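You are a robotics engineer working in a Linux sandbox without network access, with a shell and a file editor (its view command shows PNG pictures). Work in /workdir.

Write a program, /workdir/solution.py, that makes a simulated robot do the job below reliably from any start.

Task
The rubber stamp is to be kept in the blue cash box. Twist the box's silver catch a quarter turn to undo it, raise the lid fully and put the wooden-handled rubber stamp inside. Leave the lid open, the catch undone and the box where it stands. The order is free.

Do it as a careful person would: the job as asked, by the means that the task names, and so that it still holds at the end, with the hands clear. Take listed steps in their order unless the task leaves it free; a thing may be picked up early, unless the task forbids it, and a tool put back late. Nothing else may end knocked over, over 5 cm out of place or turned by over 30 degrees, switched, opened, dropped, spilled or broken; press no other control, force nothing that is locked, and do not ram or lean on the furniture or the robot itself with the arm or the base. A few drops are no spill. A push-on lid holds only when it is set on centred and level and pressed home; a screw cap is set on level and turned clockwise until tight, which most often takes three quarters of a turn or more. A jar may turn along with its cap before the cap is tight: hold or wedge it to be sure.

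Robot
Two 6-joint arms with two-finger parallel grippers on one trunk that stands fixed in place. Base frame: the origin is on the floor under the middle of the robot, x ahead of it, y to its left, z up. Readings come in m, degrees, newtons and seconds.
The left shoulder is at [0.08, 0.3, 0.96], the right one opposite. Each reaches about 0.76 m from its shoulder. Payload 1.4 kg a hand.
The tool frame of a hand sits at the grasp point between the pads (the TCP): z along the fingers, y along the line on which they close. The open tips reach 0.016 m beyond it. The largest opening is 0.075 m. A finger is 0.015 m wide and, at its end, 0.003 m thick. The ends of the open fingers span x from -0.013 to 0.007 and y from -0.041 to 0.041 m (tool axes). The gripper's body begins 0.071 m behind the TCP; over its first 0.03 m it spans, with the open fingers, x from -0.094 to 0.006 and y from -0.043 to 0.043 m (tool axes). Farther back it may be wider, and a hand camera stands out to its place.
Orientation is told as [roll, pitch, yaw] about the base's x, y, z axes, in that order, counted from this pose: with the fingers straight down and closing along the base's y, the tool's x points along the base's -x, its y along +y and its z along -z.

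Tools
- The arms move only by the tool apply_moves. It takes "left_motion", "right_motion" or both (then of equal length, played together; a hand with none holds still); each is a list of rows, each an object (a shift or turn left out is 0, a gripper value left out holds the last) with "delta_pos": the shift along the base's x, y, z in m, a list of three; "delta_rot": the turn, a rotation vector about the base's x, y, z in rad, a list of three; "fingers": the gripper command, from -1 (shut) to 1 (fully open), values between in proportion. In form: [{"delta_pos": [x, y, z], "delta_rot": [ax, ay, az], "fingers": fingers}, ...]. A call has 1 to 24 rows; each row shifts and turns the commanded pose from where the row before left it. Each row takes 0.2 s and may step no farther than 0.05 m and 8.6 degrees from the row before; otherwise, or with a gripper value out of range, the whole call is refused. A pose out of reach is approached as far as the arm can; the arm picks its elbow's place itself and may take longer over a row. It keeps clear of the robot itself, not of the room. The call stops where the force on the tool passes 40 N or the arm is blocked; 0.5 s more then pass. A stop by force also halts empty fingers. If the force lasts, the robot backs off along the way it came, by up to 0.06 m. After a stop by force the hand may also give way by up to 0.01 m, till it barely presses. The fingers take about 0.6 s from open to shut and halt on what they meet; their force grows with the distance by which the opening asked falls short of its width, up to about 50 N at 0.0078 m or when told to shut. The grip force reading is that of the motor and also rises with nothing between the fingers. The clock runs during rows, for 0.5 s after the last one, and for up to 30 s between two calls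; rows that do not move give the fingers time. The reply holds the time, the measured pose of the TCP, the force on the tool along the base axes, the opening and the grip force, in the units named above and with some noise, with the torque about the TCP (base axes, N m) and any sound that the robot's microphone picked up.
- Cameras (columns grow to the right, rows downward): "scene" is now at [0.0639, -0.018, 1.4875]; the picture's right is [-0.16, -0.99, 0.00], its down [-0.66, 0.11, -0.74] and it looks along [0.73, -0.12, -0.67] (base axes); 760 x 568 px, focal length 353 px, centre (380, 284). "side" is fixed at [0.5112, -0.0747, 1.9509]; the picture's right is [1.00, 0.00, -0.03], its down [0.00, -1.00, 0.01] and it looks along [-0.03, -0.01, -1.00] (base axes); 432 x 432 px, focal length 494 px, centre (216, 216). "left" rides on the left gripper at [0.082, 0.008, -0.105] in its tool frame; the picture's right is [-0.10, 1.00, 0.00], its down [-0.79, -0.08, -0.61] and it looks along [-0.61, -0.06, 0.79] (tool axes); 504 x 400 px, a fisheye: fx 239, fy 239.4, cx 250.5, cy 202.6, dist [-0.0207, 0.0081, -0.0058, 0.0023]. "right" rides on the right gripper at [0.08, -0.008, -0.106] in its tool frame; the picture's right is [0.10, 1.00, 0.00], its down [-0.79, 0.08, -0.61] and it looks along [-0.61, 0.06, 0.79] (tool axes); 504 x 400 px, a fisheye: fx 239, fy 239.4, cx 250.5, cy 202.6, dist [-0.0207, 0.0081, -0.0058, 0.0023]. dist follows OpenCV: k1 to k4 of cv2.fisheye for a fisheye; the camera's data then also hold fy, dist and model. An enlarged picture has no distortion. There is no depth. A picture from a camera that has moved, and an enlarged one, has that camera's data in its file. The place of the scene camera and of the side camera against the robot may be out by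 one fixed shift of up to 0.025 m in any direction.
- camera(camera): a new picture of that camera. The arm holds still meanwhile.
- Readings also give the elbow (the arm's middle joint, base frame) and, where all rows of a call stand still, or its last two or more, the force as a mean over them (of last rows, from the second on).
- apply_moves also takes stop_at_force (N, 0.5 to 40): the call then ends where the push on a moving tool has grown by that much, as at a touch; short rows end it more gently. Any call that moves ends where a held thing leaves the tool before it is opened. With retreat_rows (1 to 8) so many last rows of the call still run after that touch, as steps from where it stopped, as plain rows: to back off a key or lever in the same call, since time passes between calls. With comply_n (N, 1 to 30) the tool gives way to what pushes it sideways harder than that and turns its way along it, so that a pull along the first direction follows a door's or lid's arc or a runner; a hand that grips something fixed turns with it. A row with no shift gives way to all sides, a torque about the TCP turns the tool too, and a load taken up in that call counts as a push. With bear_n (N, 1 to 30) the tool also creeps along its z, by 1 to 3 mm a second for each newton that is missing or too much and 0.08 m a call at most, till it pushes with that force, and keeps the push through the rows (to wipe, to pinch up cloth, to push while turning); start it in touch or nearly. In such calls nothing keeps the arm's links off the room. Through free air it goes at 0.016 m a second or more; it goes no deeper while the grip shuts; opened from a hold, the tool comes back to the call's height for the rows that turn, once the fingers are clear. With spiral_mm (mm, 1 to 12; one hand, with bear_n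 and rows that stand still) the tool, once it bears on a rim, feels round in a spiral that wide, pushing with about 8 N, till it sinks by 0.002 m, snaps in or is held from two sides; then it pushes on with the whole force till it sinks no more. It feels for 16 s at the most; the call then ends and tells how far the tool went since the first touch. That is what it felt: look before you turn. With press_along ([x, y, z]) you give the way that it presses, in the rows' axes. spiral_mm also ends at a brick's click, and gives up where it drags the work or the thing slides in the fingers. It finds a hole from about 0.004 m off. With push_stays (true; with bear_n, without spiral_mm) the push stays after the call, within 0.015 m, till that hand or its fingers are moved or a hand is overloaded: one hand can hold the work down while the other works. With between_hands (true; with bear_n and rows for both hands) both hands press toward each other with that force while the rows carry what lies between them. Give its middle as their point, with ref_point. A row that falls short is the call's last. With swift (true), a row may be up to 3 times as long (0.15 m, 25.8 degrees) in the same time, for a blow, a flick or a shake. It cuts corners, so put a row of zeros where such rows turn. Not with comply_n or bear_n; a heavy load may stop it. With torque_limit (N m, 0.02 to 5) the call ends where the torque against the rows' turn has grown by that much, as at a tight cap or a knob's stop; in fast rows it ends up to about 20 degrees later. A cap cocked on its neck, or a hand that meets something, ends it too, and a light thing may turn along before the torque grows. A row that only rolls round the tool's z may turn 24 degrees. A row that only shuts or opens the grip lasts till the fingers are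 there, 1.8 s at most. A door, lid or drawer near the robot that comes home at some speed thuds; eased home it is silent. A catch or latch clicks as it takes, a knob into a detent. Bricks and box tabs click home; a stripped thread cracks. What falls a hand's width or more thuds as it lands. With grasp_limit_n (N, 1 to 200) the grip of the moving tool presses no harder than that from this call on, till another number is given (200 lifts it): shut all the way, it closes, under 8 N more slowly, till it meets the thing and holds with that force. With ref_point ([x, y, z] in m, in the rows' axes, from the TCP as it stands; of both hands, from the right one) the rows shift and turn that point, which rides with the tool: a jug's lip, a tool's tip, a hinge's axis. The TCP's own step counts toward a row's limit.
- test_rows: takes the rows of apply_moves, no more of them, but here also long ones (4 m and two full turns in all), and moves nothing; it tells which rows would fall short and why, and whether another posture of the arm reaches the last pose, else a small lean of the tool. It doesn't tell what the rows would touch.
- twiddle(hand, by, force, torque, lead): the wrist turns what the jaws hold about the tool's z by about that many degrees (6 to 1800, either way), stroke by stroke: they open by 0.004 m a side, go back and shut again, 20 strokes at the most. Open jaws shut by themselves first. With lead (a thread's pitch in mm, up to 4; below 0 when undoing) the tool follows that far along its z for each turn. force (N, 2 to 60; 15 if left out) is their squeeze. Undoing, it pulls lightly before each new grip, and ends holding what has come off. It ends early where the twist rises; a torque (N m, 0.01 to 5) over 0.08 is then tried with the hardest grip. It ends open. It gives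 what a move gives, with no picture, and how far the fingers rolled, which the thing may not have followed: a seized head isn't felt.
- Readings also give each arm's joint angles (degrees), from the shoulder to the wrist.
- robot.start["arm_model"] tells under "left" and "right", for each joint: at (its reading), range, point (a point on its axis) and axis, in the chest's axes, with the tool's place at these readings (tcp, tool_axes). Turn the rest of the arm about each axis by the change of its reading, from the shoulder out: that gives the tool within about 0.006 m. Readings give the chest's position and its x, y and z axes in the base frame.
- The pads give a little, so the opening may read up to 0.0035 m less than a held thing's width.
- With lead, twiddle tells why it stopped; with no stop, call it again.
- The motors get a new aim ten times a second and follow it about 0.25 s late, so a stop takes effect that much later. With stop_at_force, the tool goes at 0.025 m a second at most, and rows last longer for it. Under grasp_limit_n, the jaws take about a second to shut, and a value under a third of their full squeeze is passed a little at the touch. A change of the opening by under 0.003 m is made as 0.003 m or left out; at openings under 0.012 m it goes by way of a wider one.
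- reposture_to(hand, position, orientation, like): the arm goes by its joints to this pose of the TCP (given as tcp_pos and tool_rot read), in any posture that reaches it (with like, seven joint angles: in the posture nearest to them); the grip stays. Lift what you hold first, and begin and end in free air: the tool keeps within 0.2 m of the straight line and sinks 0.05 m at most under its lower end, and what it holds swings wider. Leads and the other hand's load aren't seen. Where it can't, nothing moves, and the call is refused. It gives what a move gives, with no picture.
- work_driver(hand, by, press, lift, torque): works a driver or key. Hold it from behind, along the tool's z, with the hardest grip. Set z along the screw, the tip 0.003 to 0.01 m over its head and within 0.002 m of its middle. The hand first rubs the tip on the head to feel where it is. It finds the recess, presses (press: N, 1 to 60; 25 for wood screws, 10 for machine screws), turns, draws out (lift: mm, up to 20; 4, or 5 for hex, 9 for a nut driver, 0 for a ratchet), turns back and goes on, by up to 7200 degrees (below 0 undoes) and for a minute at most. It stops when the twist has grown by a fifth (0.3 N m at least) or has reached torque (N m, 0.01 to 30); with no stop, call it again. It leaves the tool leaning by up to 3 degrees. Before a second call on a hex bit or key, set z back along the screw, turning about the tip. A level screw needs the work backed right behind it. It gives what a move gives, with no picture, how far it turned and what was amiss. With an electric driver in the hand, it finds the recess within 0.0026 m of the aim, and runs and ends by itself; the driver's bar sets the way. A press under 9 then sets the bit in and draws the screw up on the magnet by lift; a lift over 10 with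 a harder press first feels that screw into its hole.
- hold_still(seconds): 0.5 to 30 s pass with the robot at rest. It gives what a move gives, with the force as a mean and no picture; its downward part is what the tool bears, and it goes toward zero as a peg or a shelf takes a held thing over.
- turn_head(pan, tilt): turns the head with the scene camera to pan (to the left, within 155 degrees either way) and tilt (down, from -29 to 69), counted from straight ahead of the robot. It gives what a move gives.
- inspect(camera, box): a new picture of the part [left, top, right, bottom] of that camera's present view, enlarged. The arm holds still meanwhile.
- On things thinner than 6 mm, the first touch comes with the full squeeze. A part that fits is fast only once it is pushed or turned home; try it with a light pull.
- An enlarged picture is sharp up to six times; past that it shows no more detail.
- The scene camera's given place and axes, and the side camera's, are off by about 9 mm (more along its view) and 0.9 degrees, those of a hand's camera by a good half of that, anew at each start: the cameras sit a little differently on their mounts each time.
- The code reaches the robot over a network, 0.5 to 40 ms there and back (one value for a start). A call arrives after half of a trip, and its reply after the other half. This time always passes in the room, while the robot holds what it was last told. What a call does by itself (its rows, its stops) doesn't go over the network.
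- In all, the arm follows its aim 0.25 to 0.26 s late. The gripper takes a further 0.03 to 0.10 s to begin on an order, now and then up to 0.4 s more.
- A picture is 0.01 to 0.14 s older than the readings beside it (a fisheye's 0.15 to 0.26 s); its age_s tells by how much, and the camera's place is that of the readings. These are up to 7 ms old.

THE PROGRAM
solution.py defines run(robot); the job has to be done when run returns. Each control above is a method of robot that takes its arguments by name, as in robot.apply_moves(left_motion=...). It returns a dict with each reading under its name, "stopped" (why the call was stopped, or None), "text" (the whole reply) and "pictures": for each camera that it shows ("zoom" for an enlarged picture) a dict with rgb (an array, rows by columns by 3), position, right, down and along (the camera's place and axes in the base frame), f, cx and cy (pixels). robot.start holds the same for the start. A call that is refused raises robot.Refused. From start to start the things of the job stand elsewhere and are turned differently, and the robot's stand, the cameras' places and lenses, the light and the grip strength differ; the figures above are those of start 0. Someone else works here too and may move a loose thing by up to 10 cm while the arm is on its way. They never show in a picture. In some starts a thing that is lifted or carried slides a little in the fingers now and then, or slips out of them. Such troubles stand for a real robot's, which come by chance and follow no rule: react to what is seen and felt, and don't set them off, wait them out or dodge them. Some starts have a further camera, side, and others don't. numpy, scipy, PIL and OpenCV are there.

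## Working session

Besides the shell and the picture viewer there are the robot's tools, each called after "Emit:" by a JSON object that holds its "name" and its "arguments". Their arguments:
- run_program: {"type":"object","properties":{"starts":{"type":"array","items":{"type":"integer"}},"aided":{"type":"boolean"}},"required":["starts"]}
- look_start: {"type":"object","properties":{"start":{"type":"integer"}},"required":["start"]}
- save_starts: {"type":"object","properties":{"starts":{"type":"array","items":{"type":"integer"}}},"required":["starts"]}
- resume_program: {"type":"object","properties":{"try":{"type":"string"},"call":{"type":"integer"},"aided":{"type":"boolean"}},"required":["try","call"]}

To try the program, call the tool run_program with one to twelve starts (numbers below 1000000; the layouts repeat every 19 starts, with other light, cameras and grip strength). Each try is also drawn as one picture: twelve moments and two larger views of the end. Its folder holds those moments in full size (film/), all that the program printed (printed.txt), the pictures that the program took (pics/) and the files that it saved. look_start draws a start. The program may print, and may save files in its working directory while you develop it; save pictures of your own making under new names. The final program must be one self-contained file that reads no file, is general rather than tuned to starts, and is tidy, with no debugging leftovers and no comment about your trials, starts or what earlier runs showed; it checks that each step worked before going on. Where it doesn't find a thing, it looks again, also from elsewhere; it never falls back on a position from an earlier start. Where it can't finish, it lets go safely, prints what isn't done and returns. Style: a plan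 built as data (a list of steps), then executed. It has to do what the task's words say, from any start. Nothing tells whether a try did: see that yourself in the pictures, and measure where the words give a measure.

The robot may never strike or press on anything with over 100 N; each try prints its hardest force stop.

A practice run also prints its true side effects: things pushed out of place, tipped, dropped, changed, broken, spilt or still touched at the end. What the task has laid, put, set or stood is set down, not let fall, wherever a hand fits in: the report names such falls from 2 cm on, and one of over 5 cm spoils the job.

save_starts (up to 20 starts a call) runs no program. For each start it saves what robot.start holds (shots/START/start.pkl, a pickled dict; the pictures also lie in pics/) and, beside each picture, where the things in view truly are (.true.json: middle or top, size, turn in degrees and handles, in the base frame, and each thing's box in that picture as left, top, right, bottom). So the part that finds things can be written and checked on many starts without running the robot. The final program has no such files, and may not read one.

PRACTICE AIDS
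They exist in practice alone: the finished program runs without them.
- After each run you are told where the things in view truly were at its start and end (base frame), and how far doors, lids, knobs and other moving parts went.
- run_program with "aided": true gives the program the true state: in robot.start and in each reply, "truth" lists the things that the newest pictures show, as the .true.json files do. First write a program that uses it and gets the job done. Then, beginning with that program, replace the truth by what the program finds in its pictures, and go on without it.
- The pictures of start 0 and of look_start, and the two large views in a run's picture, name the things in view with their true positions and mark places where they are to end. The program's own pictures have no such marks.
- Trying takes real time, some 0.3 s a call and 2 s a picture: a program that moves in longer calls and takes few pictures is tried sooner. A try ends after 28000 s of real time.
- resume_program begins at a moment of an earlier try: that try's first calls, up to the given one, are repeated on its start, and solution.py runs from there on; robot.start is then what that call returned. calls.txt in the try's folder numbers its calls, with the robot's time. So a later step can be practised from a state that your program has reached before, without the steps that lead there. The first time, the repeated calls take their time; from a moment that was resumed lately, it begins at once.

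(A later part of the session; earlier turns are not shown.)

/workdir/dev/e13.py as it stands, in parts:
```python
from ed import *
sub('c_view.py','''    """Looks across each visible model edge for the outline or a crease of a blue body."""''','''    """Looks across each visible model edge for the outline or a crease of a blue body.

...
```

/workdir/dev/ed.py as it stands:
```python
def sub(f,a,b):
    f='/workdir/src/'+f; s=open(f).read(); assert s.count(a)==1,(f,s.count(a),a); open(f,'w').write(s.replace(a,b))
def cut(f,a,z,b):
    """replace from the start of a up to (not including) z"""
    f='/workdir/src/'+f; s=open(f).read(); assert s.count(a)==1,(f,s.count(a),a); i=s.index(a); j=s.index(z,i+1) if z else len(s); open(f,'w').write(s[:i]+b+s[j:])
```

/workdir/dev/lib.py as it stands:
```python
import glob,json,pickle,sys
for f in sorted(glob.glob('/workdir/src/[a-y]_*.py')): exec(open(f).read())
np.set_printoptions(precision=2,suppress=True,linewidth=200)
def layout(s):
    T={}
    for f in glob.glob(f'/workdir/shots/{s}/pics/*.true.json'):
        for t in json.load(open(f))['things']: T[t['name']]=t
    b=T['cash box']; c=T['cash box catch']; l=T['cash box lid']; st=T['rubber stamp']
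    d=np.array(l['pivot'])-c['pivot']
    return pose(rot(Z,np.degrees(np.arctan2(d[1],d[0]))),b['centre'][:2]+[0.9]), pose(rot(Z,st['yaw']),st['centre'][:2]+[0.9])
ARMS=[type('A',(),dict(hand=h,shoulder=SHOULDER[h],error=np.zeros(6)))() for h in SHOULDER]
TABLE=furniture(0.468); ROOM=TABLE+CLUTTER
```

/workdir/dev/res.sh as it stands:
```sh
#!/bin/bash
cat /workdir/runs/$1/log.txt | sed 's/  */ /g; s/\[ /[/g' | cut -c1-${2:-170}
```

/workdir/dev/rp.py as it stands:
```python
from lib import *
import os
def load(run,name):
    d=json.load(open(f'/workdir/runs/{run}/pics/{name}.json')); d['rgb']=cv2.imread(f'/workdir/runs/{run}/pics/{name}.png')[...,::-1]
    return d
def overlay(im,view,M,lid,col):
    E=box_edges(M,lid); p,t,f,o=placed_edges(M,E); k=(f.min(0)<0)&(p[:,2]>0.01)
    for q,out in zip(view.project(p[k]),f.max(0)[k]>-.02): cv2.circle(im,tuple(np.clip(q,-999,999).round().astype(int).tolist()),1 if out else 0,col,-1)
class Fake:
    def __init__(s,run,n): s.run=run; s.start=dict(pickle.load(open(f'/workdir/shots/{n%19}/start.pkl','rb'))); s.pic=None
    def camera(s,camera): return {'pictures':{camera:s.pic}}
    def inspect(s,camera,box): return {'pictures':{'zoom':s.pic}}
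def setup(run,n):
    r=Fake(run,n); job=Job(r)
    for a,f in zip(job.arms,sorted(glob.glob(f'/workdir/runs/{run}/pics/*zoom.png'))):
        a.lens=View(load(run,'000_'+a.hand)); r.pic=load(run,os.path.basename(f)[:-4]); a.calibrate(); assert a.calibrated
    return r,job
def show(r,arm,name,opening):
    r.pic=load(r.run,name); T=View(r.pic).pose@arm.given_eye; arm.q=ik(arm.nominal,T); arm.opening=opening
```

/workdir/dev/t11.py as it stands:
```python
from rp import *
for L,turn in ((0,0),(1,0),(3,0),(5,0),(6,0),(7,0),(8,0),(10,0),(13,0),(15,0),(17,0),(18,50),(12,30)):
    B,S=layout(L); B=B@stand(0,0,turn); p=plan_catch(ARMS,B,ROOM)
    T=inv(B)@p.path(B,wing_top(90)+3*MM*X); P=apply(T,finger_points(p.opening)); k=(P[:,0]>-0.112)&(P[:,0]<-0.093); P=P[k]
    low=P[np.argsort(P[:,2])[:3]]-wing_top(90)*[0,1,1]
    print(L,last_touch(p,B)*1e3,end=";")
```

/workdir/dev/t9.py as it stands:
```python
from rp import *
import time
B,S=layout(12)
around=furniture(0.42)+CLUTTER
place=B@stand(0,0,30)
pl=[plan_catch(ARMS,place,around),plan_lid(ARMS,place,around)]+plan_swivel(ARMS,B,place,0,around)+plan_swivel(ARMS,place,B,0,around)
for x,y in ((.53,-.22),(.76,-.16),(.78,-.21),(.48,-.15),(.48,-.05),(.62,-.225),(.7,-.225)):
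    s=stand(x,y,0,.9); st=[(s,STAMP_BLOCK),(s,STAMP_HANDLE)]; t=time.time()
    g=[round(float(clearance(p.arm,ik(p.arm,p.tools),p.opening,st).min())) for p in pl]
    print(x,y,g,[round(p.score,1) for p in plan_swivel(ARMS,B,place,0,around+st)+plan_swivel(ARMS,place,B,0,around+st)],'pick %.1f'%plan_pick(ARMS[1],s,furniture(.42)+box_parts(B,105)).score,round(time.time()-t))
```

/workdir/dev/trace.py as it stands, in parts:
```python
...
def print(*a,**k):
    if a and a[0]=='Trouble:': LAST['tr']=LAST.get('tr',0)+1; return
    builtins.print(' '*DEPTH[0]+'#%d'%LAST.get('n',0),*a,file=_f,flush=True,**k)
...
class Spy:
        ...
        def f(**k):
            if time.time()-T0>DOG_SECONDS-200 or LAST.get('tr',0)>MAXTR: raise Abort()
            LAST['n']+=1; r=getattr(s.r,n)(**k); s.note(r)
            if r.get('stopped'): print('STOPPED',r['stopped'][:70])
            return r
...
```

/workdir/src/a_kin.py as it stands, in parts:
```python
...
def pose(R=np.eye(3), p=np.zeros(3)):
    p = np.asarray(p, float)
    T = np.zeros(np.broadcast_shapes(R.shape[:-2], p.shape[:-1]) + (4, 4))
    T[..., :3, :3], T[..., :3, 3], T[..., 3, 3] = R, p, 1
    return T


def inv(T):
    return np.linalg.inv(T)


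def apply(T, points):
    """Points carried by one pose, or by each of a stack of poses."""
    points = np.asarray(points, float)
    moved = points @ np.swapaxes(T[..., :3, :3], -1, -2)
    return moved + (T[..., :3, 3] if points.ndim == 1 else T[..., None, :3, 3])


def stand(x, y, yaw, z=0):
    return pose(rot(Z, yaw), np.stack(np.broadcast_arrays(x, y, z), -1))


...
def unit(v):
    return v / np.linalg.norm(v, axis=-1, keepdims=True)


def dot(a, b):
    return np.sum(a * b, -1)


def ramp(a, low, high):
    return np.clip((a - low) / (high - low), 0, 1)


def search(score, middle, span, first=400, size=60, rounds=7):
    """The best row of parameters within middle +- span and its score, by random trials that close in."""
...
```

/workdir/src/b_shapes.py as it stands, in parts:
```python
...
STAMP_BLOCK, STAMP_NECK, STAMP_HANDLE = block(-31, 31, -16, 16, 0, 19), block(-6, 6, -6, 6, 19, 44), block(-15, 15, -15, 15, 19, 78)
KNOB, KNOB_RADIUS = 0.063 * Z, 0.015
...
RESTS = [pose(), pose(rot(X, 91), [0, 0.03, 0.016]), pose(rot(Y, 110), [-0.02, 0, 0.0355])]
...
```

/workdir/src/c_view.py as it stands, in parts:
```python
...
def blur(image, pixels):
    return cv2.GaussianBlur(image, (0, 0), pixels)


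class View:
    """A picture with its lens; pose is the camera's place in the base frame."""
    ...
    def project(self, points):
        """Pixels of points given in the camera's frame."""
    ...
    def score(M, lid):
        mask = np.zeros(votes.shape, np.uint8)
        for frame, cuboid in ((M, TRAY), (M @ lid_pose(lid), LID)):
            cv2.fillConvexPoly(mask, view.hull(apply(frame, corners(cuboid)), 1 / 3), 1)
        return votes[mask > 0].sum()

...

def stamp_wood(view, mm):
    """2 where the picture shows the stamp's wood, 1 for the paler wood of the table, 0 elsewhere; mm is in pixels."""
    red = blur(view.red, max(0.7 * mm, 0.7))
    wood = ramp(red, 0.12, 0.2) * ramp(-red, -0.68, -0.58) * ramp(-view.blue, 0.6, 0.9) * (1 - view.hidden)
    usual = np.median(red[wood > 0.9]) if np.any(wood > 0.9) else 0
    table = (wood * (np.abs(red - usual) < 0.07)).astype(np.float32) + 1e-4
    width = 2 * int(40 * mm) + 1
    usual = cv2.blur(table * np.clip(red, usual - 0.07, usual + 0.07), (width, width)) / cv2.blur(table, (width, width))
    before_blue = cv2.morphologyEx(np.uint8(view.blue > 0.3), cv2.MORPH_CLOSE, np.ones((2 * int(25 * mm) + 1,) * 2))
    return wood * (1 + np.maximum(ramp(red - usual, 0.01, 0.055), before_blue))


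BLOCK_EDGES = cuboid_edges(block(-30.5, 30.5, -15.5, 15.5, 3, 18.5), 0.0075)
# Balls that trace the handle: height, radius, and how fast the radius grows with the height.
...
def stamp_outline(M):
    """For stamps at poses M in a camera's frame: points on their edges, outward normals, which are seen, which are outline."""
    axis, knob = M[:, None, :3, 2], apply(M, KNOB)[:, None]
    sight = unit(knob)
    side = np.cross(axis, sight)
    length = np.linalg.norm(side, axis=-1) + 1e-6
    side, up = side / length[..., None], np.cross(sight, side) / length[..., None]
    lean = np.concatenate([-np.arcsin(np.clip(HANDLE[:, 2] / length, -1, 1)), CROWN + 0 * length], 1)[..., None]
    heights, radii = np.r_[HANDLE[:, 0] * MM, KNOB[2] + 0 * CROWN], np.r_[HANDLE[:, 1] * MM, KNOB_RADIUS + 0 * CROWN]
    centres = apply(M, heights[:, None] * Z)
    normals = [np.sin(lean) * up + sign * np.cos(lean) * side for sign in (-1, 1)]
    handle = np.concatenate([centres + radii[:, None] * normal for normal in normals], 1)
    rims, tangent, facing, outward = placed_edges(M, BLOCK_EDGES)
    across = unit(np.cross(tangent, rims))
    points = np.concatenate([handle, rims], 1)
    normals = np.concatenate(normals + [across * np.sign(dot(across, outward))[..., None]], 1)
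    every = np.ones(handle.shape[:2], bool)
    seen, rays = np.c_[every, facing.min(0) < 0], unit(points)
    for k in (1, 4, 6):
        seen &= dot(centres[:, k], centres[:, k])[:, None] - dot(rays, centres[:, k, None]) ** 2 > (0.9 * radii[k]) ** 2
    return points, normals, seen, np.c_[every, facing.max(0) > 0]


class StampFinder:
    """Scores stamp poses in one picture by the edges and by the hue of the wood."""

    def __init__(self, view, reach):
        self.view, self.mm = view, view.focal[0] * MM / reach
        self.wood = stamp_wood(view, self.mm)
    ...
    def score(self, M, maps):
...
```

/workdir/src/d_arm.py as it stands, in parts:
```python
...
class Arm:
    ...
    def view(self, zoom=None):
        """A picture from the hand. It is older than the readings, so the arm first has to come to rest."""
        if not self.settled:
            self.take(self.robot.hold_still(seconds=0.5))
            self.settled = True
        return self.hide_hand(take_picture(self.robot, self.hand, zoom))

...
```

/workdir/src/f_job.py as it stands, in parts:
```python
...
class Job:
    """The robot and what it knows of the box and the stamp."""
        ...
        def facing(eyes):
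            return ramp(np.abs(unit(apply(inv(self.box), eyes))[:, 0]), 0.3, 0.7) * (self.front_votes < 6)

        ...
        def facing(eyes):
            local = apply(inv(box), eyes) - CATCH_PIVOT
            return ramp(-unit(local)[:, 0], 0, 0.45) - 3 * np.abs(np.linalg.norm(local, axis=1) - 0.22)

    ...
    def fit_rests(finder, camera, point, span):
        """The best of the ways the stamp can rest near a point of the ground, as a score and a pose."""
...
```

Emit:
{"name": "run_program", "arguments": {"starts": [1907,38006,190000,570017,76005,950013,3810,114015], "aided": false}}

```text
start 1907: the program ran to its end; ended at 164 s after 119 calls; force stops 0; side effects: none; picture: runs/035_start1907/film.png
truly, at the start (base frame, m): cash box catch middle [0.521, -0.063, 0.937], turned to 0.0 degrees (shut 0.0, open 90.0); cash box lid middle [0.609, -0.034, 0.976], turned to -0.0 degrees (shut 0.0, open 105.0); rubber stamp middle [0.676, -0.27, 0.939], turned 120.0 degrees; cash box middle [0.612, -0.03, 0.927], turned 21.0 degrees; stock card middle [0.57, 0.34, 0.9], turned -90.0 degrees; top side drawer unit drawer middle [0.712, 0.15, 0.773], slid to 0.0 (shut 0.0, open 0.475); ink pad middle [0.76, 0.25, 0.908], turned 0.0 degrees; coin middle [0.78, -0.24, 0.901], turned 60.0 degrees; coin middle [0.78, -0.2, 0.901], turned 30.0 degrees; coin middle [0.78, -0.16, 0.901], turned 0.0 degrees; microfibre cloth middle [0.701, -0.579, 0.903], its own corners [[0.531, -0.745, 0.903], [0.855, -0.747, 0.904], [0.863, -0.424, 0.903], [0.54, -0.422, 0.905]], 100% lying open; second side drawer unit drawer middle [0.712, 0.15, 0.619], slid to 0.0 (shut 0.0, open 0.475); side cupboard door middle [0.515, -0.452, 0.485], turned to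 0.0 degrees (shut 0.0, open 108.0)
truly, at the end (base frame, m): cash box catch middle [0.521, -0.058, 0.927], turned to 90.0 degrees (shut 0.0, open 90.0); cash box lid middle [0.736, 0.015, 1.038], turned to 105.0 degrees (shut 0.0, open 105.0); rubber stamp middle [0.612, -0.029, 0.943], turned 140.0 degrees; cash box middle [0.613, -0.029, 0.927], turned 21.0 degrees; stock card middle [0.57, 0.34, 0.9], turned -90.0 degrees
truly, parts that move: cash box catch turns from 0 (shut) to 90 (open) degrees: 0 at the start, 0 to 90 on the way, 90 at the end; cash box lid turns from 0 (shut) to 105 (open) degrees: -0 at the start, -0 to 105 on the way, 105 at the end; top side drawer unit drawer slides from 0 (shut) to 475 (open) mm: 0 at the start, 0 to 0 on the way, 0 at the end; second side drawer unit drawer slides from 0 (shut) to 475 (open) mm: 0 at the start, 0 to 0 on the way, 0 at the end; side cupboard door turns from 0 (shut) to 108 (open) degrees: 0 at the start, 0 to 0 on the way, 0 at the end; stapler arm turns from 0 (shut) to 9 (open) degrees: -0 at the start, -0 to -0 on the way, -0 at the end

start 38006: the program ran to its end; ended at 169 s after 124 calls; force stops 0; side effects: none; picture: runs/035_start38006/film.png
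truly, at the start (base frame, m): cash box catch middle [0.495, 0.079, 0.937], turned to 0.0 degrees (shut 0.0, open 90.0); cash box lid middle [0.587, 0.087, 0.976], turned to -0.0 degrees (shut 0.0, open 105.0); rubber stamp middle [0.584, -0.161, 0.939], turned 138.0 degrees; cash box middle [0.591, 0.09, 0.927], turned 8.0 degrees; stock card middle [0.57, 0.34, 0.9], turned -90.0 degrees; top side drawer unit drawer middle [0.712, 0.15, 0.773], slid to 0.0 (shut 0.0, open 0.475); ink pad middle [0.76, 0.25, 0.908], turned 0.0 degrees; coin middle [0.78, -0.24, 0.901], turned 60.0 degrees; coin middle [0.78, -0.2, 0.901], turned 30.0 degrees; coin middle [0.78, -0.16, 0.901], turned 0.0 degrees; microfibre cloth middle [0.701, -0.579, 0.903], its own corners [[0.531, -0.745, 0.903], [0.855, -0.747, 0.904], [0.863, -0.424, 0.903], [0.54, -0.422, 0.905]], 100% lying open; second side drawer unit drawer middle [0.712, 0.15, 0.619], slid to 0.0 (shut 0.0, open 0.475); side cupboard door middle [0.515, -0.452, 0.485], turned to 0.0 degrees (shut 0.0, open 108.0)
truly, at the end (base frame, m): cash box catch middle [0.495, 0.084, 0.927], turned to 90.0 degrees (shut 0.0, open 90.0); cash box lid middle [0.721, 0.105, 1.038], turned to 105.0 degrees (shut 0.0, open 105.0); rubber stamp middle [0.558, 0.069, 0.943], turned 161.0 degrees; cash box middle [0.591, 0.09, 0.927], turned 8.0 degrees; stock card middle [0.57, 0.34, 0.9], turned -90.0 degrees; microfibre cloth middle [0.701, -0.579, 0.903], its own corners [[0.531, -0.745, 0.903], [0.855, -0.747, 0.904], [0.863, -0.424, 0.903], [0.54, -0.422, 0.905]], 100% lying open
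truly, parts that move: cash box catch turns from 0 (shut) to 90 (open) degrees: 0 at the start, 0 to 90 on the way, 90 at the end; cash box lid turns from 0 (shut) to 105 (open) degrees: -0 at the start, -0 to 105 on the way, 105 at the end; top side drawer unit drawer slides from 0 (shut) to 475 (open) mm: 0 at the start, 0 to 0 on the way, 0 at the end; second side drawer unit drawer slides from 0 (shut) to 475 (open) mm: 0 at the start, 0 to 0 on the way, 0 at the end; side cupboard door turns from 0 (shut) to 108 (open) degrees: 0 at the start, 0 to 0 on the way, 0 at the end; stapler arm turns from 0 (shut) to 9 (open) degrees: -0 at the start, -0 to -0 on the way, -0 at the end

start 190000: the program ran to its end; ended at 161 s after 122 calls; force stops 0; side effects: none; picture: runs/035_start190000/film.png
truly, at the start (base frame, m): cash box catch middle [0.503, -0.074, 0.937], turned to 0.0 degrees (shut 0.0, open 90.0); cash box lid middle [0.577, -0.018, 0.976], turned to -0.0 degrees (shut 0.0, open 105.0); rubber stamp middle [0.68, -0.287, 0.939], turned -57.0 degrees; cash box middle [0.578, -0.013, 0.927], turned 40.0 degrees; stock card middle [0.57, 0.34, 0.9], turned -90.0 degrees; top side drawer unit drawer middle [0.712, 0.15, 0.773], slid to 0.0 (shut 0.0, open 0.475); ink pad middle [0.76, 0.25, 0.908], turned 0.0 degrees; coin middle [0.78, -0.24, 0.901], turned 60.0 degrees; coin middle [0.78, -0.2, 0.901], turned 30.0 degrees; coin middle [0.78, -0.16, 0.901], turned 0.0 degrees; microfibre cloth middle [0.701, -0.579, 0.903], its own corners [[0.531, -0.745, 0.903], [0.855, -0.747, 0.904], [0.863, -0.424, 0.903], [0.54, -0.422, 0.905]], 100% lying open; side cupboard door middle [0.515, -0.452, 0.485], turned to 0.0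 degrees (shut 0.0, open 108.0); second side drawer unit drawer middle [0.712, 0.15, 0.619], slid to 0.0 (shut 0.0, open 0.475)
truly, at the end (base frame, m): cash box catch middle [0.501, -0.069, 0.927], turned to 90.0 degrees (shut 0.0, open 90.0); cash box lid middle [0.68, 0.07, 1.038], turned to 105.0 degrees (shut 0.0, open 105.0); rubber stamp middle [0.584, -0.009, 0.943], turned -29.0 degrees; cash box middle [0.579, -0.012, 0.927], turned 40.0 degrees; stock card middle [0.57, 0.34, 0.9], turned -90.0 degrees; microfibre cloth middle [0.701, -0.579, 0.903], its own corners [[0.531, -0.745, 0.903], [0.855, -0.747, 0.904], [0.863, -0.424, 0.903], [0.54, -0.422, 0.905]], 100% lying open
truly, parts that move: cash box catch turns from 0 (shut) to 90 (open) degrees: 0 at the start, 0 to 90 on the way, 90 at the end; cash box lid turns from 0 (shut) to 105 (open) degrees: -0 at the start, -0 to 105 on the way, 105 at the end; top side drawer unit drawer slides from 0 (shut) to 475 (open) mm: 0 at the start, 0 to 0 on the way, 0 at the end; side cupboard door turns from 0 (shut) to 108 (open) degrees: 0 at the start, 0 to 0 on the way, 0 at the end; second side drawer unit drawer slides from 0 (shut) to 475 (open) mm: 0 at the start, 0 to 0 on the way, 0 at the end; stapler arm turns from 0 (shut) to 9 (open) degrees: -0 at the start, -0 to -0 on the way, -0 at the end; spray bottle trigger turns from 0 (shut) to 20 (open) degrees: -0 at the start, -0 to -0 on the way, -0 at the end

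start 570017: the program ran to its end; ended at 172 s after 125 calls; force stops 0; side effects: none; picture: runs/035_start570017/film.png
truly, at the start (base frame, m): cash box catch middle [0.488, 0.101, 0.937], turned to 0.0 degrees (shut 0.0, open 90.0); cash box lid middle [0.58, 0.086, 0.976], turned to -0.0 degrees (shut 0.0, open 105.0); rubber stamp middle [0.728, -0.186, 0.939], turned 25.0 degrees; cash box middle [0.584, 0.088, 0.927], turned -7.0 degrees; stock card middle [0.57, 0.39, 0.9], turned -90.0 degrees; top side drawer unit drawer middle [0.712, 0.2, 0.773], slid to 0.0 (shut 0.0, open 0.475); ink pad middle [0.76, 0.3, 0.908], turned 0.0 degrees; microfibre cloth middle [0.701, -0.529, 0.903], its own corners [[0.531, -0.695, 0.903], [0.855, -0.697, 0.904], [0.863, -0.374, 0.903], [0.54, -0.372, 0.905]], 100% lying open; coin middle [0.78, -0.19, 0.901], turned 60.0 degrees; coin middle [0.78, -0.15, 0.901], turned 30.0 degrees; second side drawer unit drawer middle [0.712, 0.2, 0.619], slid to 0.0 (shut 0.0, open 0.475); side cupboard door middle [0.515, -0.402, 0.485], turned to 0.0 degrees (shut 0.0, open 108.0); coin middle [0.78, -0.11, 0.901], turned 0.0 degrees
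truly, at the end (base frame, m): cash box catch middle [0.491, 0.102, 0.927], turned to 90.0 degrees (shut 0.0, open 90.0); cash box lid middle [0.716, 0.071, 1.038], turned to 105.0 degrees (shut 0.0, open 105.0); rubber stamp middle [0.579, 0.081, 0.943], turned 42.0 degrees; cash box middle [0.587, 0.086, 0.927], turned -5.0 degrees; stock card middle [0.57, 0.39, 0.9], turned -90.0 degrees; microfibre cloth middle [0.701, -0.529, 0.903], its own corners [[0.531, -0.695, 0.903], [0.855, -0.697, 0.904], [0.863, -0.374, 0.903], [0.54, -0.372, 0.905]], 100% lying open
truly, parts that move: cash box catch turns from 0 (shut) to 90 (open) degrees: 0 at the start, 0 to 90 on the way, 90 at the end; cash box lid turns from 0 (shut) to 105 (open) degrees: -0 at the start, -0 to 105 on the way, 105 at the end; top side drawer unit drawer slides from 0 (shut) to 475 (open) mm: 0 at the start, 0 to 0 on the way, 0 at the end; second side drawer unit drawer slides from 0 (shut) to 475 (open) mm: 0 at the start, 0 to 0 on the way, 0 at the end; side cupboard door turns from 0 (shut) to 108 (open) degrees: 0 at the start, 0 to 0 on the way, 0 at the end; stapler arm turns from 0 (shut) to 9 (open) degrees: -0 at the start, -0 to -0 on the way, -0 at the end

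start 76005: the program ran to its end; ended at 205 s after 160 calls; force stops 0; side effects: none; picture: runs/035_start76005/film.png
truly, at the start (base frame, m): cash box catch middle [0.45, -0.017, 0.937], turned to 0.0 degrees (shut 0.0, open 90.0); cash box lid middle [0.541, -0.034, 0.976], turned to -0.0 degrees (shut 0.0, open 105.0); rubber stamp middle [0.734, -0.177, 0.939], turned -96.0 degrees; cash box middle [0.545, -0.032, 0.927], turned -8.0 degrees; stock card middle [0.57, 0.34, 0.9], turned -90.0 degrees; top side drawer unit drawer middle [0.712, 0.15, 0.773], slid to 0.0 (shut 0.0, open 0.475); ink pad middle [0.76, 0.25, 0.908], turned 0.0 degrees; coin middle [0.78, -0.24, 0.901], turned 60.0 degrees; coin middle [0.78, -0.2, 0.901], turned 30.0 degrees; coin middle [0.78, -0.16, 0.901], turned 0.0 degrees; microfibre cloth middle [0.701, -0.579, 0.903], its own corners [[0.531, -0.745, 0.903], [0.855, -0.747, 0.904], [0.863, -0.424, 0.903], [0.54, -0.422, 0.905]], 100% lying open; second side drawer unit drawer middle [0.712, 0.15, 0.619], slid to 0.0 (shut 0.0, open 0.475); side cupboard door middle [0.515, -0.452, 0.485], turned to 0.0 degrees (shut 0.0, open 108.0)
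truly, at the end (base frame, m): cash box catch middle [0.451, -0.012, 0.927], turned to 90.0 degrees (shut 0.0, open 90.0); cash box lid middle [0.674, -0.052, 1.038], turned to 105.0 degrees (shut 0.0, open 105.0); rubber stamp middle [0.546, -0.029, 0.943], turned -95.0 degrees; cash box middle [0.546, -0.032, 0.927], turned -8.0 degrees; stock card middle [0.57, 0.34, 0.9], turned -90.0 degrees
truly, parts that move: cash box catch turns from 0 (shut) to 90 (open) degrees: 0 at the start, 0 to 90 on the way, 90 at the end; cash box lid turns from 0 (shut) to 105 (open) degrees: -0 at the start, -0 to 105 on the way, 105 at the end; top side drawer unit drawer slides from 0 (shut) to 475 (open) mm: 0 at the start, 0 to 0 on the way, 0 at the end; second side drawer unit drawer slides from 0 (shut) to 475 (open) mm: 0 at the start, 0 to 0 on the way, 0 at the end; side cupboard door turns from 0 (shut) to 108 (open) degrees: 0 at the start, 0 to 0 on the way, 0 at the end

start 950013: the program ran to its end; ended at 221 s after 164 calls; force stops 0; side effects: none; picture: runs/035_start950013/film.png
truly, at the start (base frame, m): cash box catch middle [0.685, 0.117, 0.937], turned to 0.0 degrees (shut 0.0, open 90.0); cash box lid middle [0.669, 0.025, 0.976], turned to -0.0 degrees (shut 0.0, open 105.0); rubber stamp middle [0.709, -0.156, 0.939], turned 102.0 degrees; cash box middle [0.671, 0.021, 0.927], turned -97.0 degrees; stock card middle [0.57, 0.39, 0.9], turned -90.0 degrees; top side drawer unit drawer middle [0.712, 0.2, 0.773], slid to 0.0 (shut 0.0, open 0.475); ink pad middle [0.76, 0.3, 0.908], turned 0.0 degrees; microfibre cloth middle [0.701, -0.529, 0.903], its own corners [[0.531, -0.695, 0.903], [0.855, -0.697, 0.904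], [0.863, -0.374, 0.903], [0.54, -0.372, 0.905]], 100% lying open; coin middle [0.78, -0.19, 0.901], turned 60.0 degrees; coin middle [0.78, -0.15, 0.901], turned 30.0 degrees; second side drawer unit drawer middle [0.712, 0.2, 0.619], slid to 0.0 (shut 0.0, open 0.475); coin middle [0.78, -0.11, 0.901], turned 0.0 degrees; side cupboard door middle [0.515, -0.402, 0.485], turned to 0.0 degrees (shut 0.0, open 108.0)
truly, at the end (base frame, m): cash box catch middle [0.683, 0.113, 0.927], turned to 90.0 degrees (shut 0.0, open 90.0); cash box lid middle [0.655, -0.112, 1.038], turned to 105.0 degrees (shut 0.0, open 105.0); rubber stamp middle [0.591, 0.01, 0.943], turned 115.0 degrees; cash box middle [0.668, 0.017, 0.927], turned -94.0 degrees; stock card middle [0.57, 0.39, 0.9], turned -90.0 degrees; microfibre cloth middle [0.701, -0.529, 0.903], its own corners [[0.531, -0.695, 0.903], [0.855, -0.697, 0.904], [0.863, -0.374, 0.903], [0.54, -0.372, 0.905]], 100% lying open; ink pad middle [0.76, 0.3, 0.908], turned 0.0 degrees
truly, parts that move: cash box catch turns from 0 (shut) to 90 (open) degrees: 0 at the start, 0 to 90 on the way, 90 at the end; cash box lid turns from 0 (shut) to 105 (open) degrees: -0 at the start, -0 to 105 on the way, 105 at the end; top side drawer unit drawer slides from 0 (shut) to 475 (open) mm: 0 at the start, 0 to 0 on the way, 0 at the end; second side drawer unit drawer slides from 0 (shut) to 475 (open) mm: 0 at the start, 0 to 0 on the way, 0 at the end; side cupboard door turns from 0 (shut) to 108 (open) degrees: 0 at the start, 0 to 0 on the way, 0 at the end; stapler arm turns from 0 (shut) to 9 (open) degrees: -0 at the start, -0 to -0 on the way, -0 at the end; spray bottle trigger turns from 0 (shut) to 20 (open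) degrees: -0 at the start, -0 to -0 on the way, -0 at the end

start 3810: the program ran to its end; ended at 229 s after 164 calls; force stops 0; side effects: none; picture: runs/035_start3810/film.png
truly, at the start (base frame, m): cash box catch middle [0.704, 0.13, 0.937], turned to 0.0 degrees (shut 0.0, open 90.0); cash box lid middle [0.672, 0.044, 0.976], turned to -0.0 degrees (shut 0.0, open 105.0); rubber stamp middle [0.704, -0.159, 0.939], turned 83.0 degrees; cash box middle [0.673, 0.039, 0.927], turned -107.0 degrees; stock card middle [0.62, 0.39, 0.9], turned -90.0 degrees; top side drawer unit drawer middle [0.762, 0.2, 0.773], slid to 0.0 (shut 0.0, open 0.475); ink pad middle [0.81, 0.3, 0.908], turned 0.0 degrees; microfibre cloth middle [0.751, -0.529, 0.903], its own corners [[0.581, -0.695, 0.903], [0.905, -0.697, 0.904], [0.913, -0.374, 0.903], [0.59, -0.372, 0.905]], 100% lying open; side cupboard door middle [0.565, -0.402, 0.485], turned to 0.0 degrees (shut 0.0, open 108.0); coin middle [0.83, -0.19, 0.901], turned 60.0 degrees
truly, at the end (base frame, m): cash box catch middle [0.698, 0.127, 0.927], turned to 90.0 degrees (shut 0.0, open 90.0); cash box lid middle [0.632, -0.09, 1.038], turned to 105.0 degrees (shut 0.0, open 105.0); rubber stamp middle [0.617, 0.052, 0.943], turned 55.0 degrees; cash box middle [0.667, 0.036, 0.927], turned -104.0 degrees; stock card middle [0.62, 0.39, 0.9], turned -90.0 degrees
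truly, parts that move: cash box catch turns from 0 (shut) to 90 (open) degrees: 0 at the start, 0 to 90 on the way, 90 at the end; cash box lid turns from 0 (shut) to 105 (open) degrees: -0 at the start, -0 to 105 on the way, 105 at the end; top side drawer unit drawer slides from 0 (shut) to 475 (open) mm: 0 at the start, 0 to 0 on the way, 0 at the end; side cupboard door turns from 0 (shut) to 108 (open) degrees: 0 at the start, 0 to 0 on the way, 0 at the end; second side drawer unit drawer slides from 0 (shut) to 475 (open) mm: 0 at the start, 0 to 0 on the way, 0 at the end; stapler arm turns from 0 (shut) to 9 (open) degrees: -0 at the start, -0 to -0 on the way, -0 at the end

start 114015: the program ran to its end; ended at 222 s after 161 calls; force stops 0; side effects: none; picture: runs/035_start114015/film.png
truly, at the start (base frame, m): cash box catch middle [0.687, 0.057, 0.937], turned to 0.0 degrees (shut 0.0, open 90.0); cash box lid middle [0.677, -0.035, 0.976], turned to -0.0 degrees (shut 0.0, open 105.0); rubber stamp middle [0.656, -0.198, 0.939], turned -121.0 degrees; cash box middle [0.68, -0.039, 0.927], turned -93.0 degrees; stock card middle [0.57, 0.34, 0.9], turned -90.0 degrees; top side drawer unit drawer middle [0.712, 0.15, 0.773], slid to 0.0 (shut 0.0, open 0.475); ink pad middle [0.76, 0.25, 0.908], turned 0.0 degrees; coin middle [0.78, -0.24, 0.901], turned 60.0 degrees; coin middle [0.78, -0.2, 0.901], turned 30.0 degrees; coin middle [0.78, -0.16, 0.901], turned 0.0 degrees; microfibre cloth middle [0.701, -0.579, 0.903], its own corners [[0.531, -0.745, 0.903], [0.855, -0.747, 0.904], [0.863, -0.424, 0.903], [0.54, -0.422, 0.905]], 100% lying open; side cupboard door middle [0.515, -0.452, 0.485], turned to 0.0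 degrees (shut 0.0, open 108.0); second side drawer unit drawer middle [0.712, 0.15, 0.619], slid to 0.0 (shut 0.0, open 0.475)
truly, at the end (base frame, m): cash box catch middle [0.692, 0.056, 0.927], turned to 90.0 degrees (shut 0.0, open 90.0); cash box lid middle [0.669, -0.17, 1.038], turned to 105.0 degrees (shut 0.0, open 105.0); rubber stamp middle [0.615, -0.047, 0.943], turned -112.0 degrees; cash box middle [0.679, -0.04, 0.927], turned -93.0 degrees; stock card middle [0.57, 0.34, 0.9], turned -90.0 degrees
truly, parts that move: cash box catch turns from 0 (shut) to 90 (open) degrees: 0 at the start, 0 to 90 on the way, 90 at the end; cash box lid turns from 0 (shut) to 105 (open) degrees: -0 at the start, -0 to 105 on the way, 105 at the end; top side drawer unit drawer slides from 0 (shut) to 475 (open) mm: 0 at the start, 0 to 0 on the way, 0 at the end; side cupboard door turns from 0 (shut) to 108 (open) degrees: 0 at the start, 0 to 0 on the way, 0 at the end; second side drawer unit drawer slides from 0 (shut) to 475 (open) mm: 0 at the start, 0 to 0 on the way, 0 at the end; stapler arm turns from 0 (shut) to 9 (open) degrees: -0 at the start, -0 to -0 on the way, -0 at the end; spray bottle trigger turns from 0 (shut) to 20 (open) degrees: -0 at the start, -0 to -0 on the way, -0 at the end
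```

```bash
cd /workdir; for r in runs/035_*; do echo == $r; ./dev/res.sh $(basename $r) 135 | grep -E "False|!|STOP|TEXT|END"; done; (cd src; cat [a-y]_*.py) > /workdir/dev/good_035.py; cp -r src /workdir/dev/src_035; ls runs/034_start81/pics | head -3; cat runs/034_start82/pics/134_zoom.json | head -c 600; ls runs/034_start82/pics/134*
```

```text
== runs/035_start114015
#161 END 338s cpu 25s
== runs/035_start190000
#122 END 231s cpu 26s
== runs/035_start1907
#119 END 230s cpu 23s
== runs/035_start38006
#124 END 253s cpu 27s
== runs/035_start3810
#164 END 332s cpu 25s
== runs/035_start570017
#125 END 253s cpu 27s
== runs/035_start76005
#160 END 309s cpu 27s
== runs/035_start950013
#164 END 326s cpu 26s
000_left.json
000_left.png
000_right.json
{"position": [0.0644, -0.0057, 1.4862], "right": [-0.0521, -0.9986, 0.0], "down": [-0.6802, 0.0355, -0.7321], "along": [0.7311, -0.0382, -0.6812], "f": 2280.7, "cx": 124.6, "cy": 414.8, "age_s": 0.016}runs/034_start82/pics/134_zoom.json
runs/034_start82/pics/134_zoom.png
```

```bash
cd /workdir/dev; cat > t17.py <<'E'
from rp import *
def pic(run,n):
    d='/workdir/runs/'+run
    calls=[l.split() for l in open(d+'/calls.txt')]
    pics=sorted((f for f in os.listdir(d+'/pics') if f.endswith('png') and not f.startswith('000')),key=lambda f:int(f.split('_')[0]))
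    pc=dict(zip([int(c[0]) for c in calls if c[-1] in('camera','inspect')],pics))
    return load(run,pc[max(k for k in pc if k<=n)][:-4])
CASES=[('034_start81',55,(.655,-.222)),('034_start81',60,(.65,-.222)),('034_start82',113,(.74,-.15)),('034_start82',163,(.76,-.155)),('034_start79',167,(.532,-.354)),('034_start79',173,(.532,-.354))]
if __name__=='__main__':
    ims=[]
    for run,n,xy in CASES:
        v=View(pic(run,n)); p=np.r_[xy,.9]; f=StampFinder(v,np.linalg.norm(p-v.pose[:3,3])); s,S=Job.fit_rests(f,v.pose,p,.045)
        M=inv(v.pose)@S; pts,nr,seen,out=stamp_outline(M[None]); im=v.rgb[...,::-1].astype(np.uint8).copy()
        px=v.project(pts[0])
        for q in px[seen[0]]: cv2.circle(im,tuple(q.round().astype(int).tolist()),1,(0,255,0),-1)
        c=px.mean(0).astype(int); h=int(60*f.mm); crop=lambda a:cv2.resize(np.pad(a,((h,h),(h,h),(0,0)))[c[1]:c[1]+2*h,c[0]:c[0]+2*h],(210,210))
        ims.append(np.vstack([crop(im),crop(np.dstack([np.uint8(f.wood*127)]*3))])); print(run,n,'%.2f'%s,apply(S,KNOB),'%.1f'%S[2,2])
    cv2.imwrite('/workdir/view/a.png',np.hstack(ims))
    v=View(pic('034_start82',113))
    for name,(x,y) in dict(rubber=(310,365),label=(260,325),knob=(290,260),gift=(520,50),coin=(490,250),table=(500,400)).items(): print(name,v.rgb[y,x].round(),'%.2f %.2f %.2f'%(v.red[y,x],v.blue[y,x],v.light[y,x]))
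E
OMP_NUM_THREADS=1 timeout 300 python3 t17.py
```

```text
034_start81 55 0.55 [ 0.61 -0.22  0.91] -0.0
034_start81 60 0.36 [ 0.63 -0.22  0.91] -0.0
034_start82 113 0.27 [ 0.75 -0.15  0.91] -0.3
034_start82 163 0.17 [ 0.84 -0.15  0.91] -0.3
034_start79 167 0.45 [ 0.48 -0.37  0.91] -0.0
034_start79 173 0.38 [ 0.58 -0.38  0.91] -0.3
rubber [69. 34. 23.] 0.66 -0.64 3.91
label [200. 193. 159.] 0.03 -0.37 5.26
knob [158. 120.  71.] 0.27 -1.00 4.82
gift [106.  21.   8.] 1.49 -1.36 3.97
coin [88. 33. 11.] 0.90 -1.72 3.95
table [139. 102.  53.] 0.29 -1.22 4.66
```

View /workdir/view/a.png

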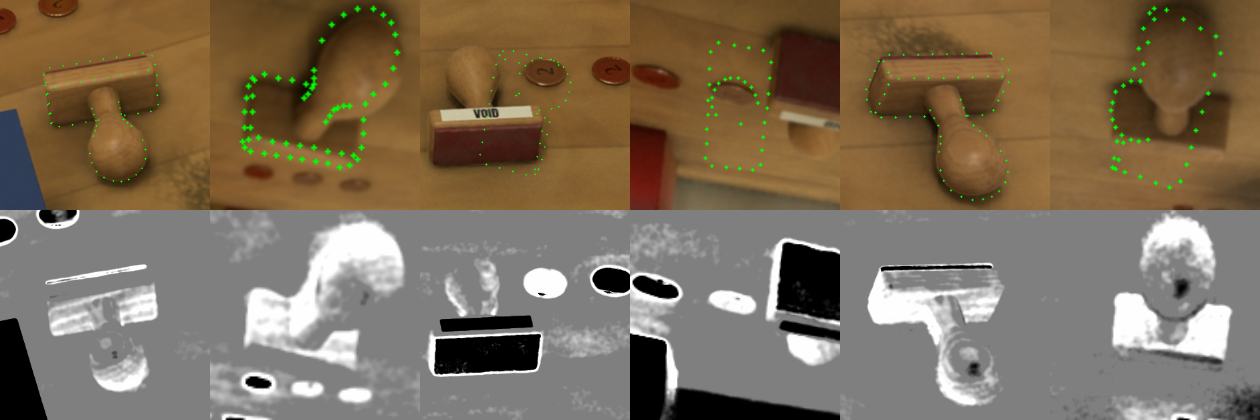

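```bash
cd /workdir/dev; cat > e18.py <<'E'
from ed import *
cut('c_view.py',"def stamp_wood(view, mm):","BLOCK_EDGES =",'''def closed(mask, pixels):
    """A mask with its gaps of up to this width filled."""
    return cv2.morphologyEx(mask.astype(np.float32), cv2.MORPH_CLOSE, np.ones((2 * int(pixels / 2) + 1,) * 2))


def stamp_wood(view, mm):
    """2 where the picture shows the stamp's wood or rubber, 1 for its label and the paler wood of the table, 0 elsewhere.

    mm is the size of a millimetre in pixels.
    """
    red = blur(view.red, max(0.7 * mm, 0.7))
    wood = ramp(red, 0.12, 0.2) * ramp(-red, -0.68, -0.58) * ramp(-view.blue, 0.6, 0.9) * (1 - view.hidden)
    usual = np.median(red[wood > 0.9]) if np.any(wood > 0.9) else 0
    rubber = ramp(red - usual, 0.15, 0.25) * ramp(-red, -1.1, -0.95) * ramp(view.blue, -1.3, -1) * (1 - view.hidden)
    table = (wood * (np.abs(red - usual) < 0.07)).astype(np.float32) + 1e-4
    width = 2 * int(40 * mm) + 1
    usual = cv2.blur(table * np.clip(red, usual - 0.07, usual + 0.07), (width, width)) / cv2.blur(table, (width, width))
    wood = np.minimum(wood + rubber, 1)
    label = closed(wood, 11 * mm) * (view.blue < 0) * (1 - view.hidden)
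    return np.maximum(label, wood * (1 + np.maximum(ramp(red - usual, 0.01, 0.055), closed(view.blue > 0.3, 50 * mm))))


''')
E
python3 e18.py; sed -i "s/^CASES=.*/CASES=[('034_start81',55,(.655,-.222)),('034_start82',118,(.74,-.12)),('034_start82',113,(.74,-.12)),('034_start82',163,(.76,-.125)),('034_start79',167,(.532,-.354)),('034_start83',123,(.6,-.1))]/" t17.py; OMP_NUM_THREADS=1 timeout 300 python3 t17.py | head -6; ls st1.py t9.py t11.py t14.py; head -30 t14.py | cut -c1-160; grep -l "StampFinder\|stamp_guesses" *.py
```

```text
034_start81 55 0.55 [ 0.61 -0.22  0.91] -0.0
034_start82 118 0.30 [ 0.7  -0.1   0.91] -0.0
034_start82 113 0.27 [ 0.7  -0.12  0.91] -0.3
034_start82 163 0.40 [ 0.76 -0.07  0.91] -0.3
034_start79 167 0.45 [ 0.48 -0.37  0.91] -0.0
034_start83 123 0.14 [ 0.57 -0.13  0.91] -0.0
st1.py
t11.py
t14.py
t9.py
from rp import *
B,S=layout(18); ar=TABLE+box_parts(B,0)
for x,y in ((.76,-.38),(.78,-.38),(.8,-.38),(.82,-.38),(.84,-.36)):
    s=stand(x,y,100,.9); p=plan_pick(ARMS[1],s,ar); print(x,y,round(p.score,1),p.pad,[round(float(reach_knobs(ARMS[1],apply(s,KNOB)[None],l,ar)[0][0]),1) for l 
for l in ((30,0),(26,0),(22,0),(18,40),(12,60)): print(l,plan_pick(ARMS[1],S,ar,l).score)
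c3.py
good_035.py
r2.py
t17.py
trace.py
```

View /workdir/view/a.png

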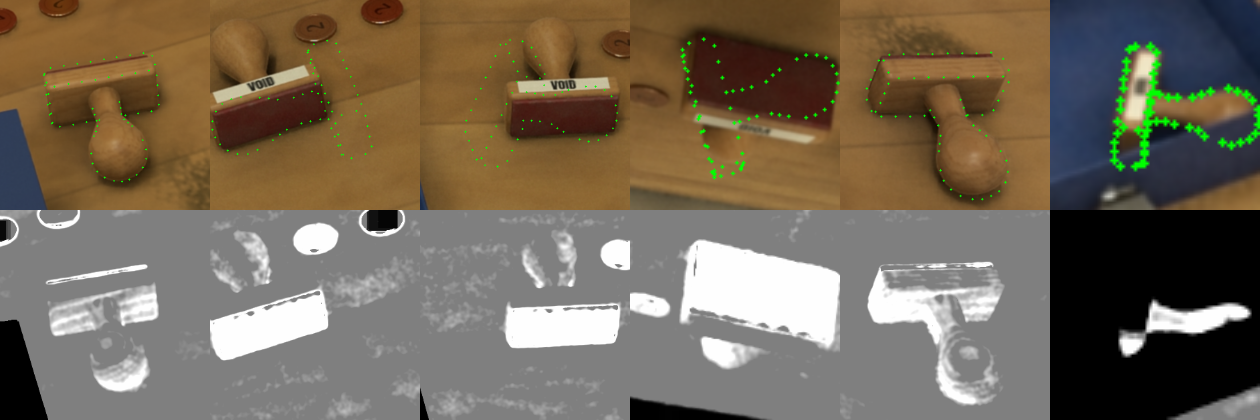

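```bash
cd /workdir/dev; cat > e19.py <<'E'
from ed import *
cut('c_view.py',"    wood = np.minimum(wood + rubber, 1)\n","BLOCK_EDGES =",'''    wood = np.minimum(wood + rubber, 1)
    label, before_blue = closed(wood, 11 * mm), 2 * closed(view.blue > 0.3, 50 * mm)
    not_blue = ramp(-view.blue, 0, 0.3) * (1 - view.hidden)
    return np.maximum(wood * (1 + ramp(red - usual, 0.01, 0.055)), not_blue * np.maximum(label, before_blue))


''')
sub('c_view.py','''    every = np.ones(handle.shape[:2], bool)
    seen, rays = np.c_[every, facing.min(0) < 0], unit(points)
    for k in (1, 4, 6):
        seen &= dot(centres[:, k], centres[:, k])[:, None] - dot(rays, centres[:, k, None]) ** 2 > (0.9 * radii[k]) ** 2
    return points, normals, seen, np.c_[every, facing.max(0) > 0]
''','''    every = np.ones(handle.shape[:2], bool)
    seen, rays = np.c_[every, facing.min(0) < 0], unit(points)
    from_below = dot(axis[:, 0], apply(M, STAMP_BLOCK[1] * Z))[:, None] > 0
    for k in (1, 4, 6):
        clear = dot(centres[:, k], centres[:, k])[:, None] - dot(rays, centres[:, k, None]) ** 2 > (0.9 * radii[k]) ** 2
        seen &= clear | from_below & np.c_[~every, np.ones(rims.shape[:2], bool)]
    local, sight = (handle - M[:, None, :3, 3]) @ M[:, :3, :3], handle @ M[:, :3, :3]
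    for level in STAMP_BLOCK[:, 2]:
        crossing = local + sight * (level - local[..., 2:]) / (sight[..., 2:] + 1e-9)
        seen[:, :handle.shape[1]] &= ~from_below | (np.abs(crossing[..., :2]) > STAMP_BLOCK[1, :2]).any(-1)
    return points, normals, seen, np.c_[every, facing.max(0) > 0]
''')
E
python3 e19.py; cat >> t17.py <<'E'
    for run,n,xy in CASES:
        v=View(pic(run,n)); p=np.r_[xy,.9]; f=StampFinder(v,np.linalg.norm(p-v.pose[:3,3])); out=[]
        for rest in RESTS:
            pl=lambda P:inv(v.pose)@stand(p[0]+P[...,0],p[1]+P[...,1],P[...,2],.9)@rest
            P,s=search(lambda P:f.score(pl(P),f.sharp),[0,0,0],[.05,.05,180],20000,400,12); s2=f.score(pl(P[None]),f.soft)[0]; P1,s1=search(lambda P:f.score(pl(P),f.soft),[0,0,0],[.05,.05,180],1200,60,5)
            out.append('%.2f (soft %.2f, soft best %.2f)'%(s,s2,s1))
        print(n,out)
E
OMP_NUM_THREADS=1 timeout 500 python3 t17.py | grep -v "^[a-z]"
```

```text
034_start81 55 0.55 [ 0.61 -0.22  0.91] -0.0
034_start82 118 0.44 [ 0.76 -0.11  0.91] -0.0
034_start82 113 0.40 [ 0.76 -0.11  0.91] -0.0
034_start82 163 0.42 [ 0.77 -0.07  0.91] -0.0
034_start79 167 0.45 [ 0.48 -0.37  0.91] -0.0
034_start83 123 0.47 [ 0.57 -0.13  0.91] -0.0
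55 ['0.24 (soft 0.23, soft best 0.23)', '0.61 (soft 0.58, soft best 0.59)', '0.44 (soft 0.41, soft best 0.45)']
118 ['0.28 (soft 0.22, soft best 0.22)', '0.50 (soft 0.44, soft best 0.47)', '0.39 (soft 0.24, soft best 0.31)']
113 ['0.22 (soft 0.19, soft best 0.19)', '0.46 (soft 0.43, soft best 0.47)', '0.34 (soft 0.30, soft best 0.33)']
163 ['0.17 (soft 0.08, soft best 0.14)', '0.54 (soft 0.59, soft best 0.55)', '0.46 (soft 0.46, soft best 0.47)']
167 ['0.23 (soft 0.24, soft best 0.25)', '0.51 (soft 0.55, soft best 0.58)', '0.37 (soft 0.40, soft best 0.42)']
123 ['0.16 (soft 0.27, soft best 0.28)', '0.53 (soft 0.74, soft best 0.74)', '0.32 (soft 0.47, soft best 0.47)']
```

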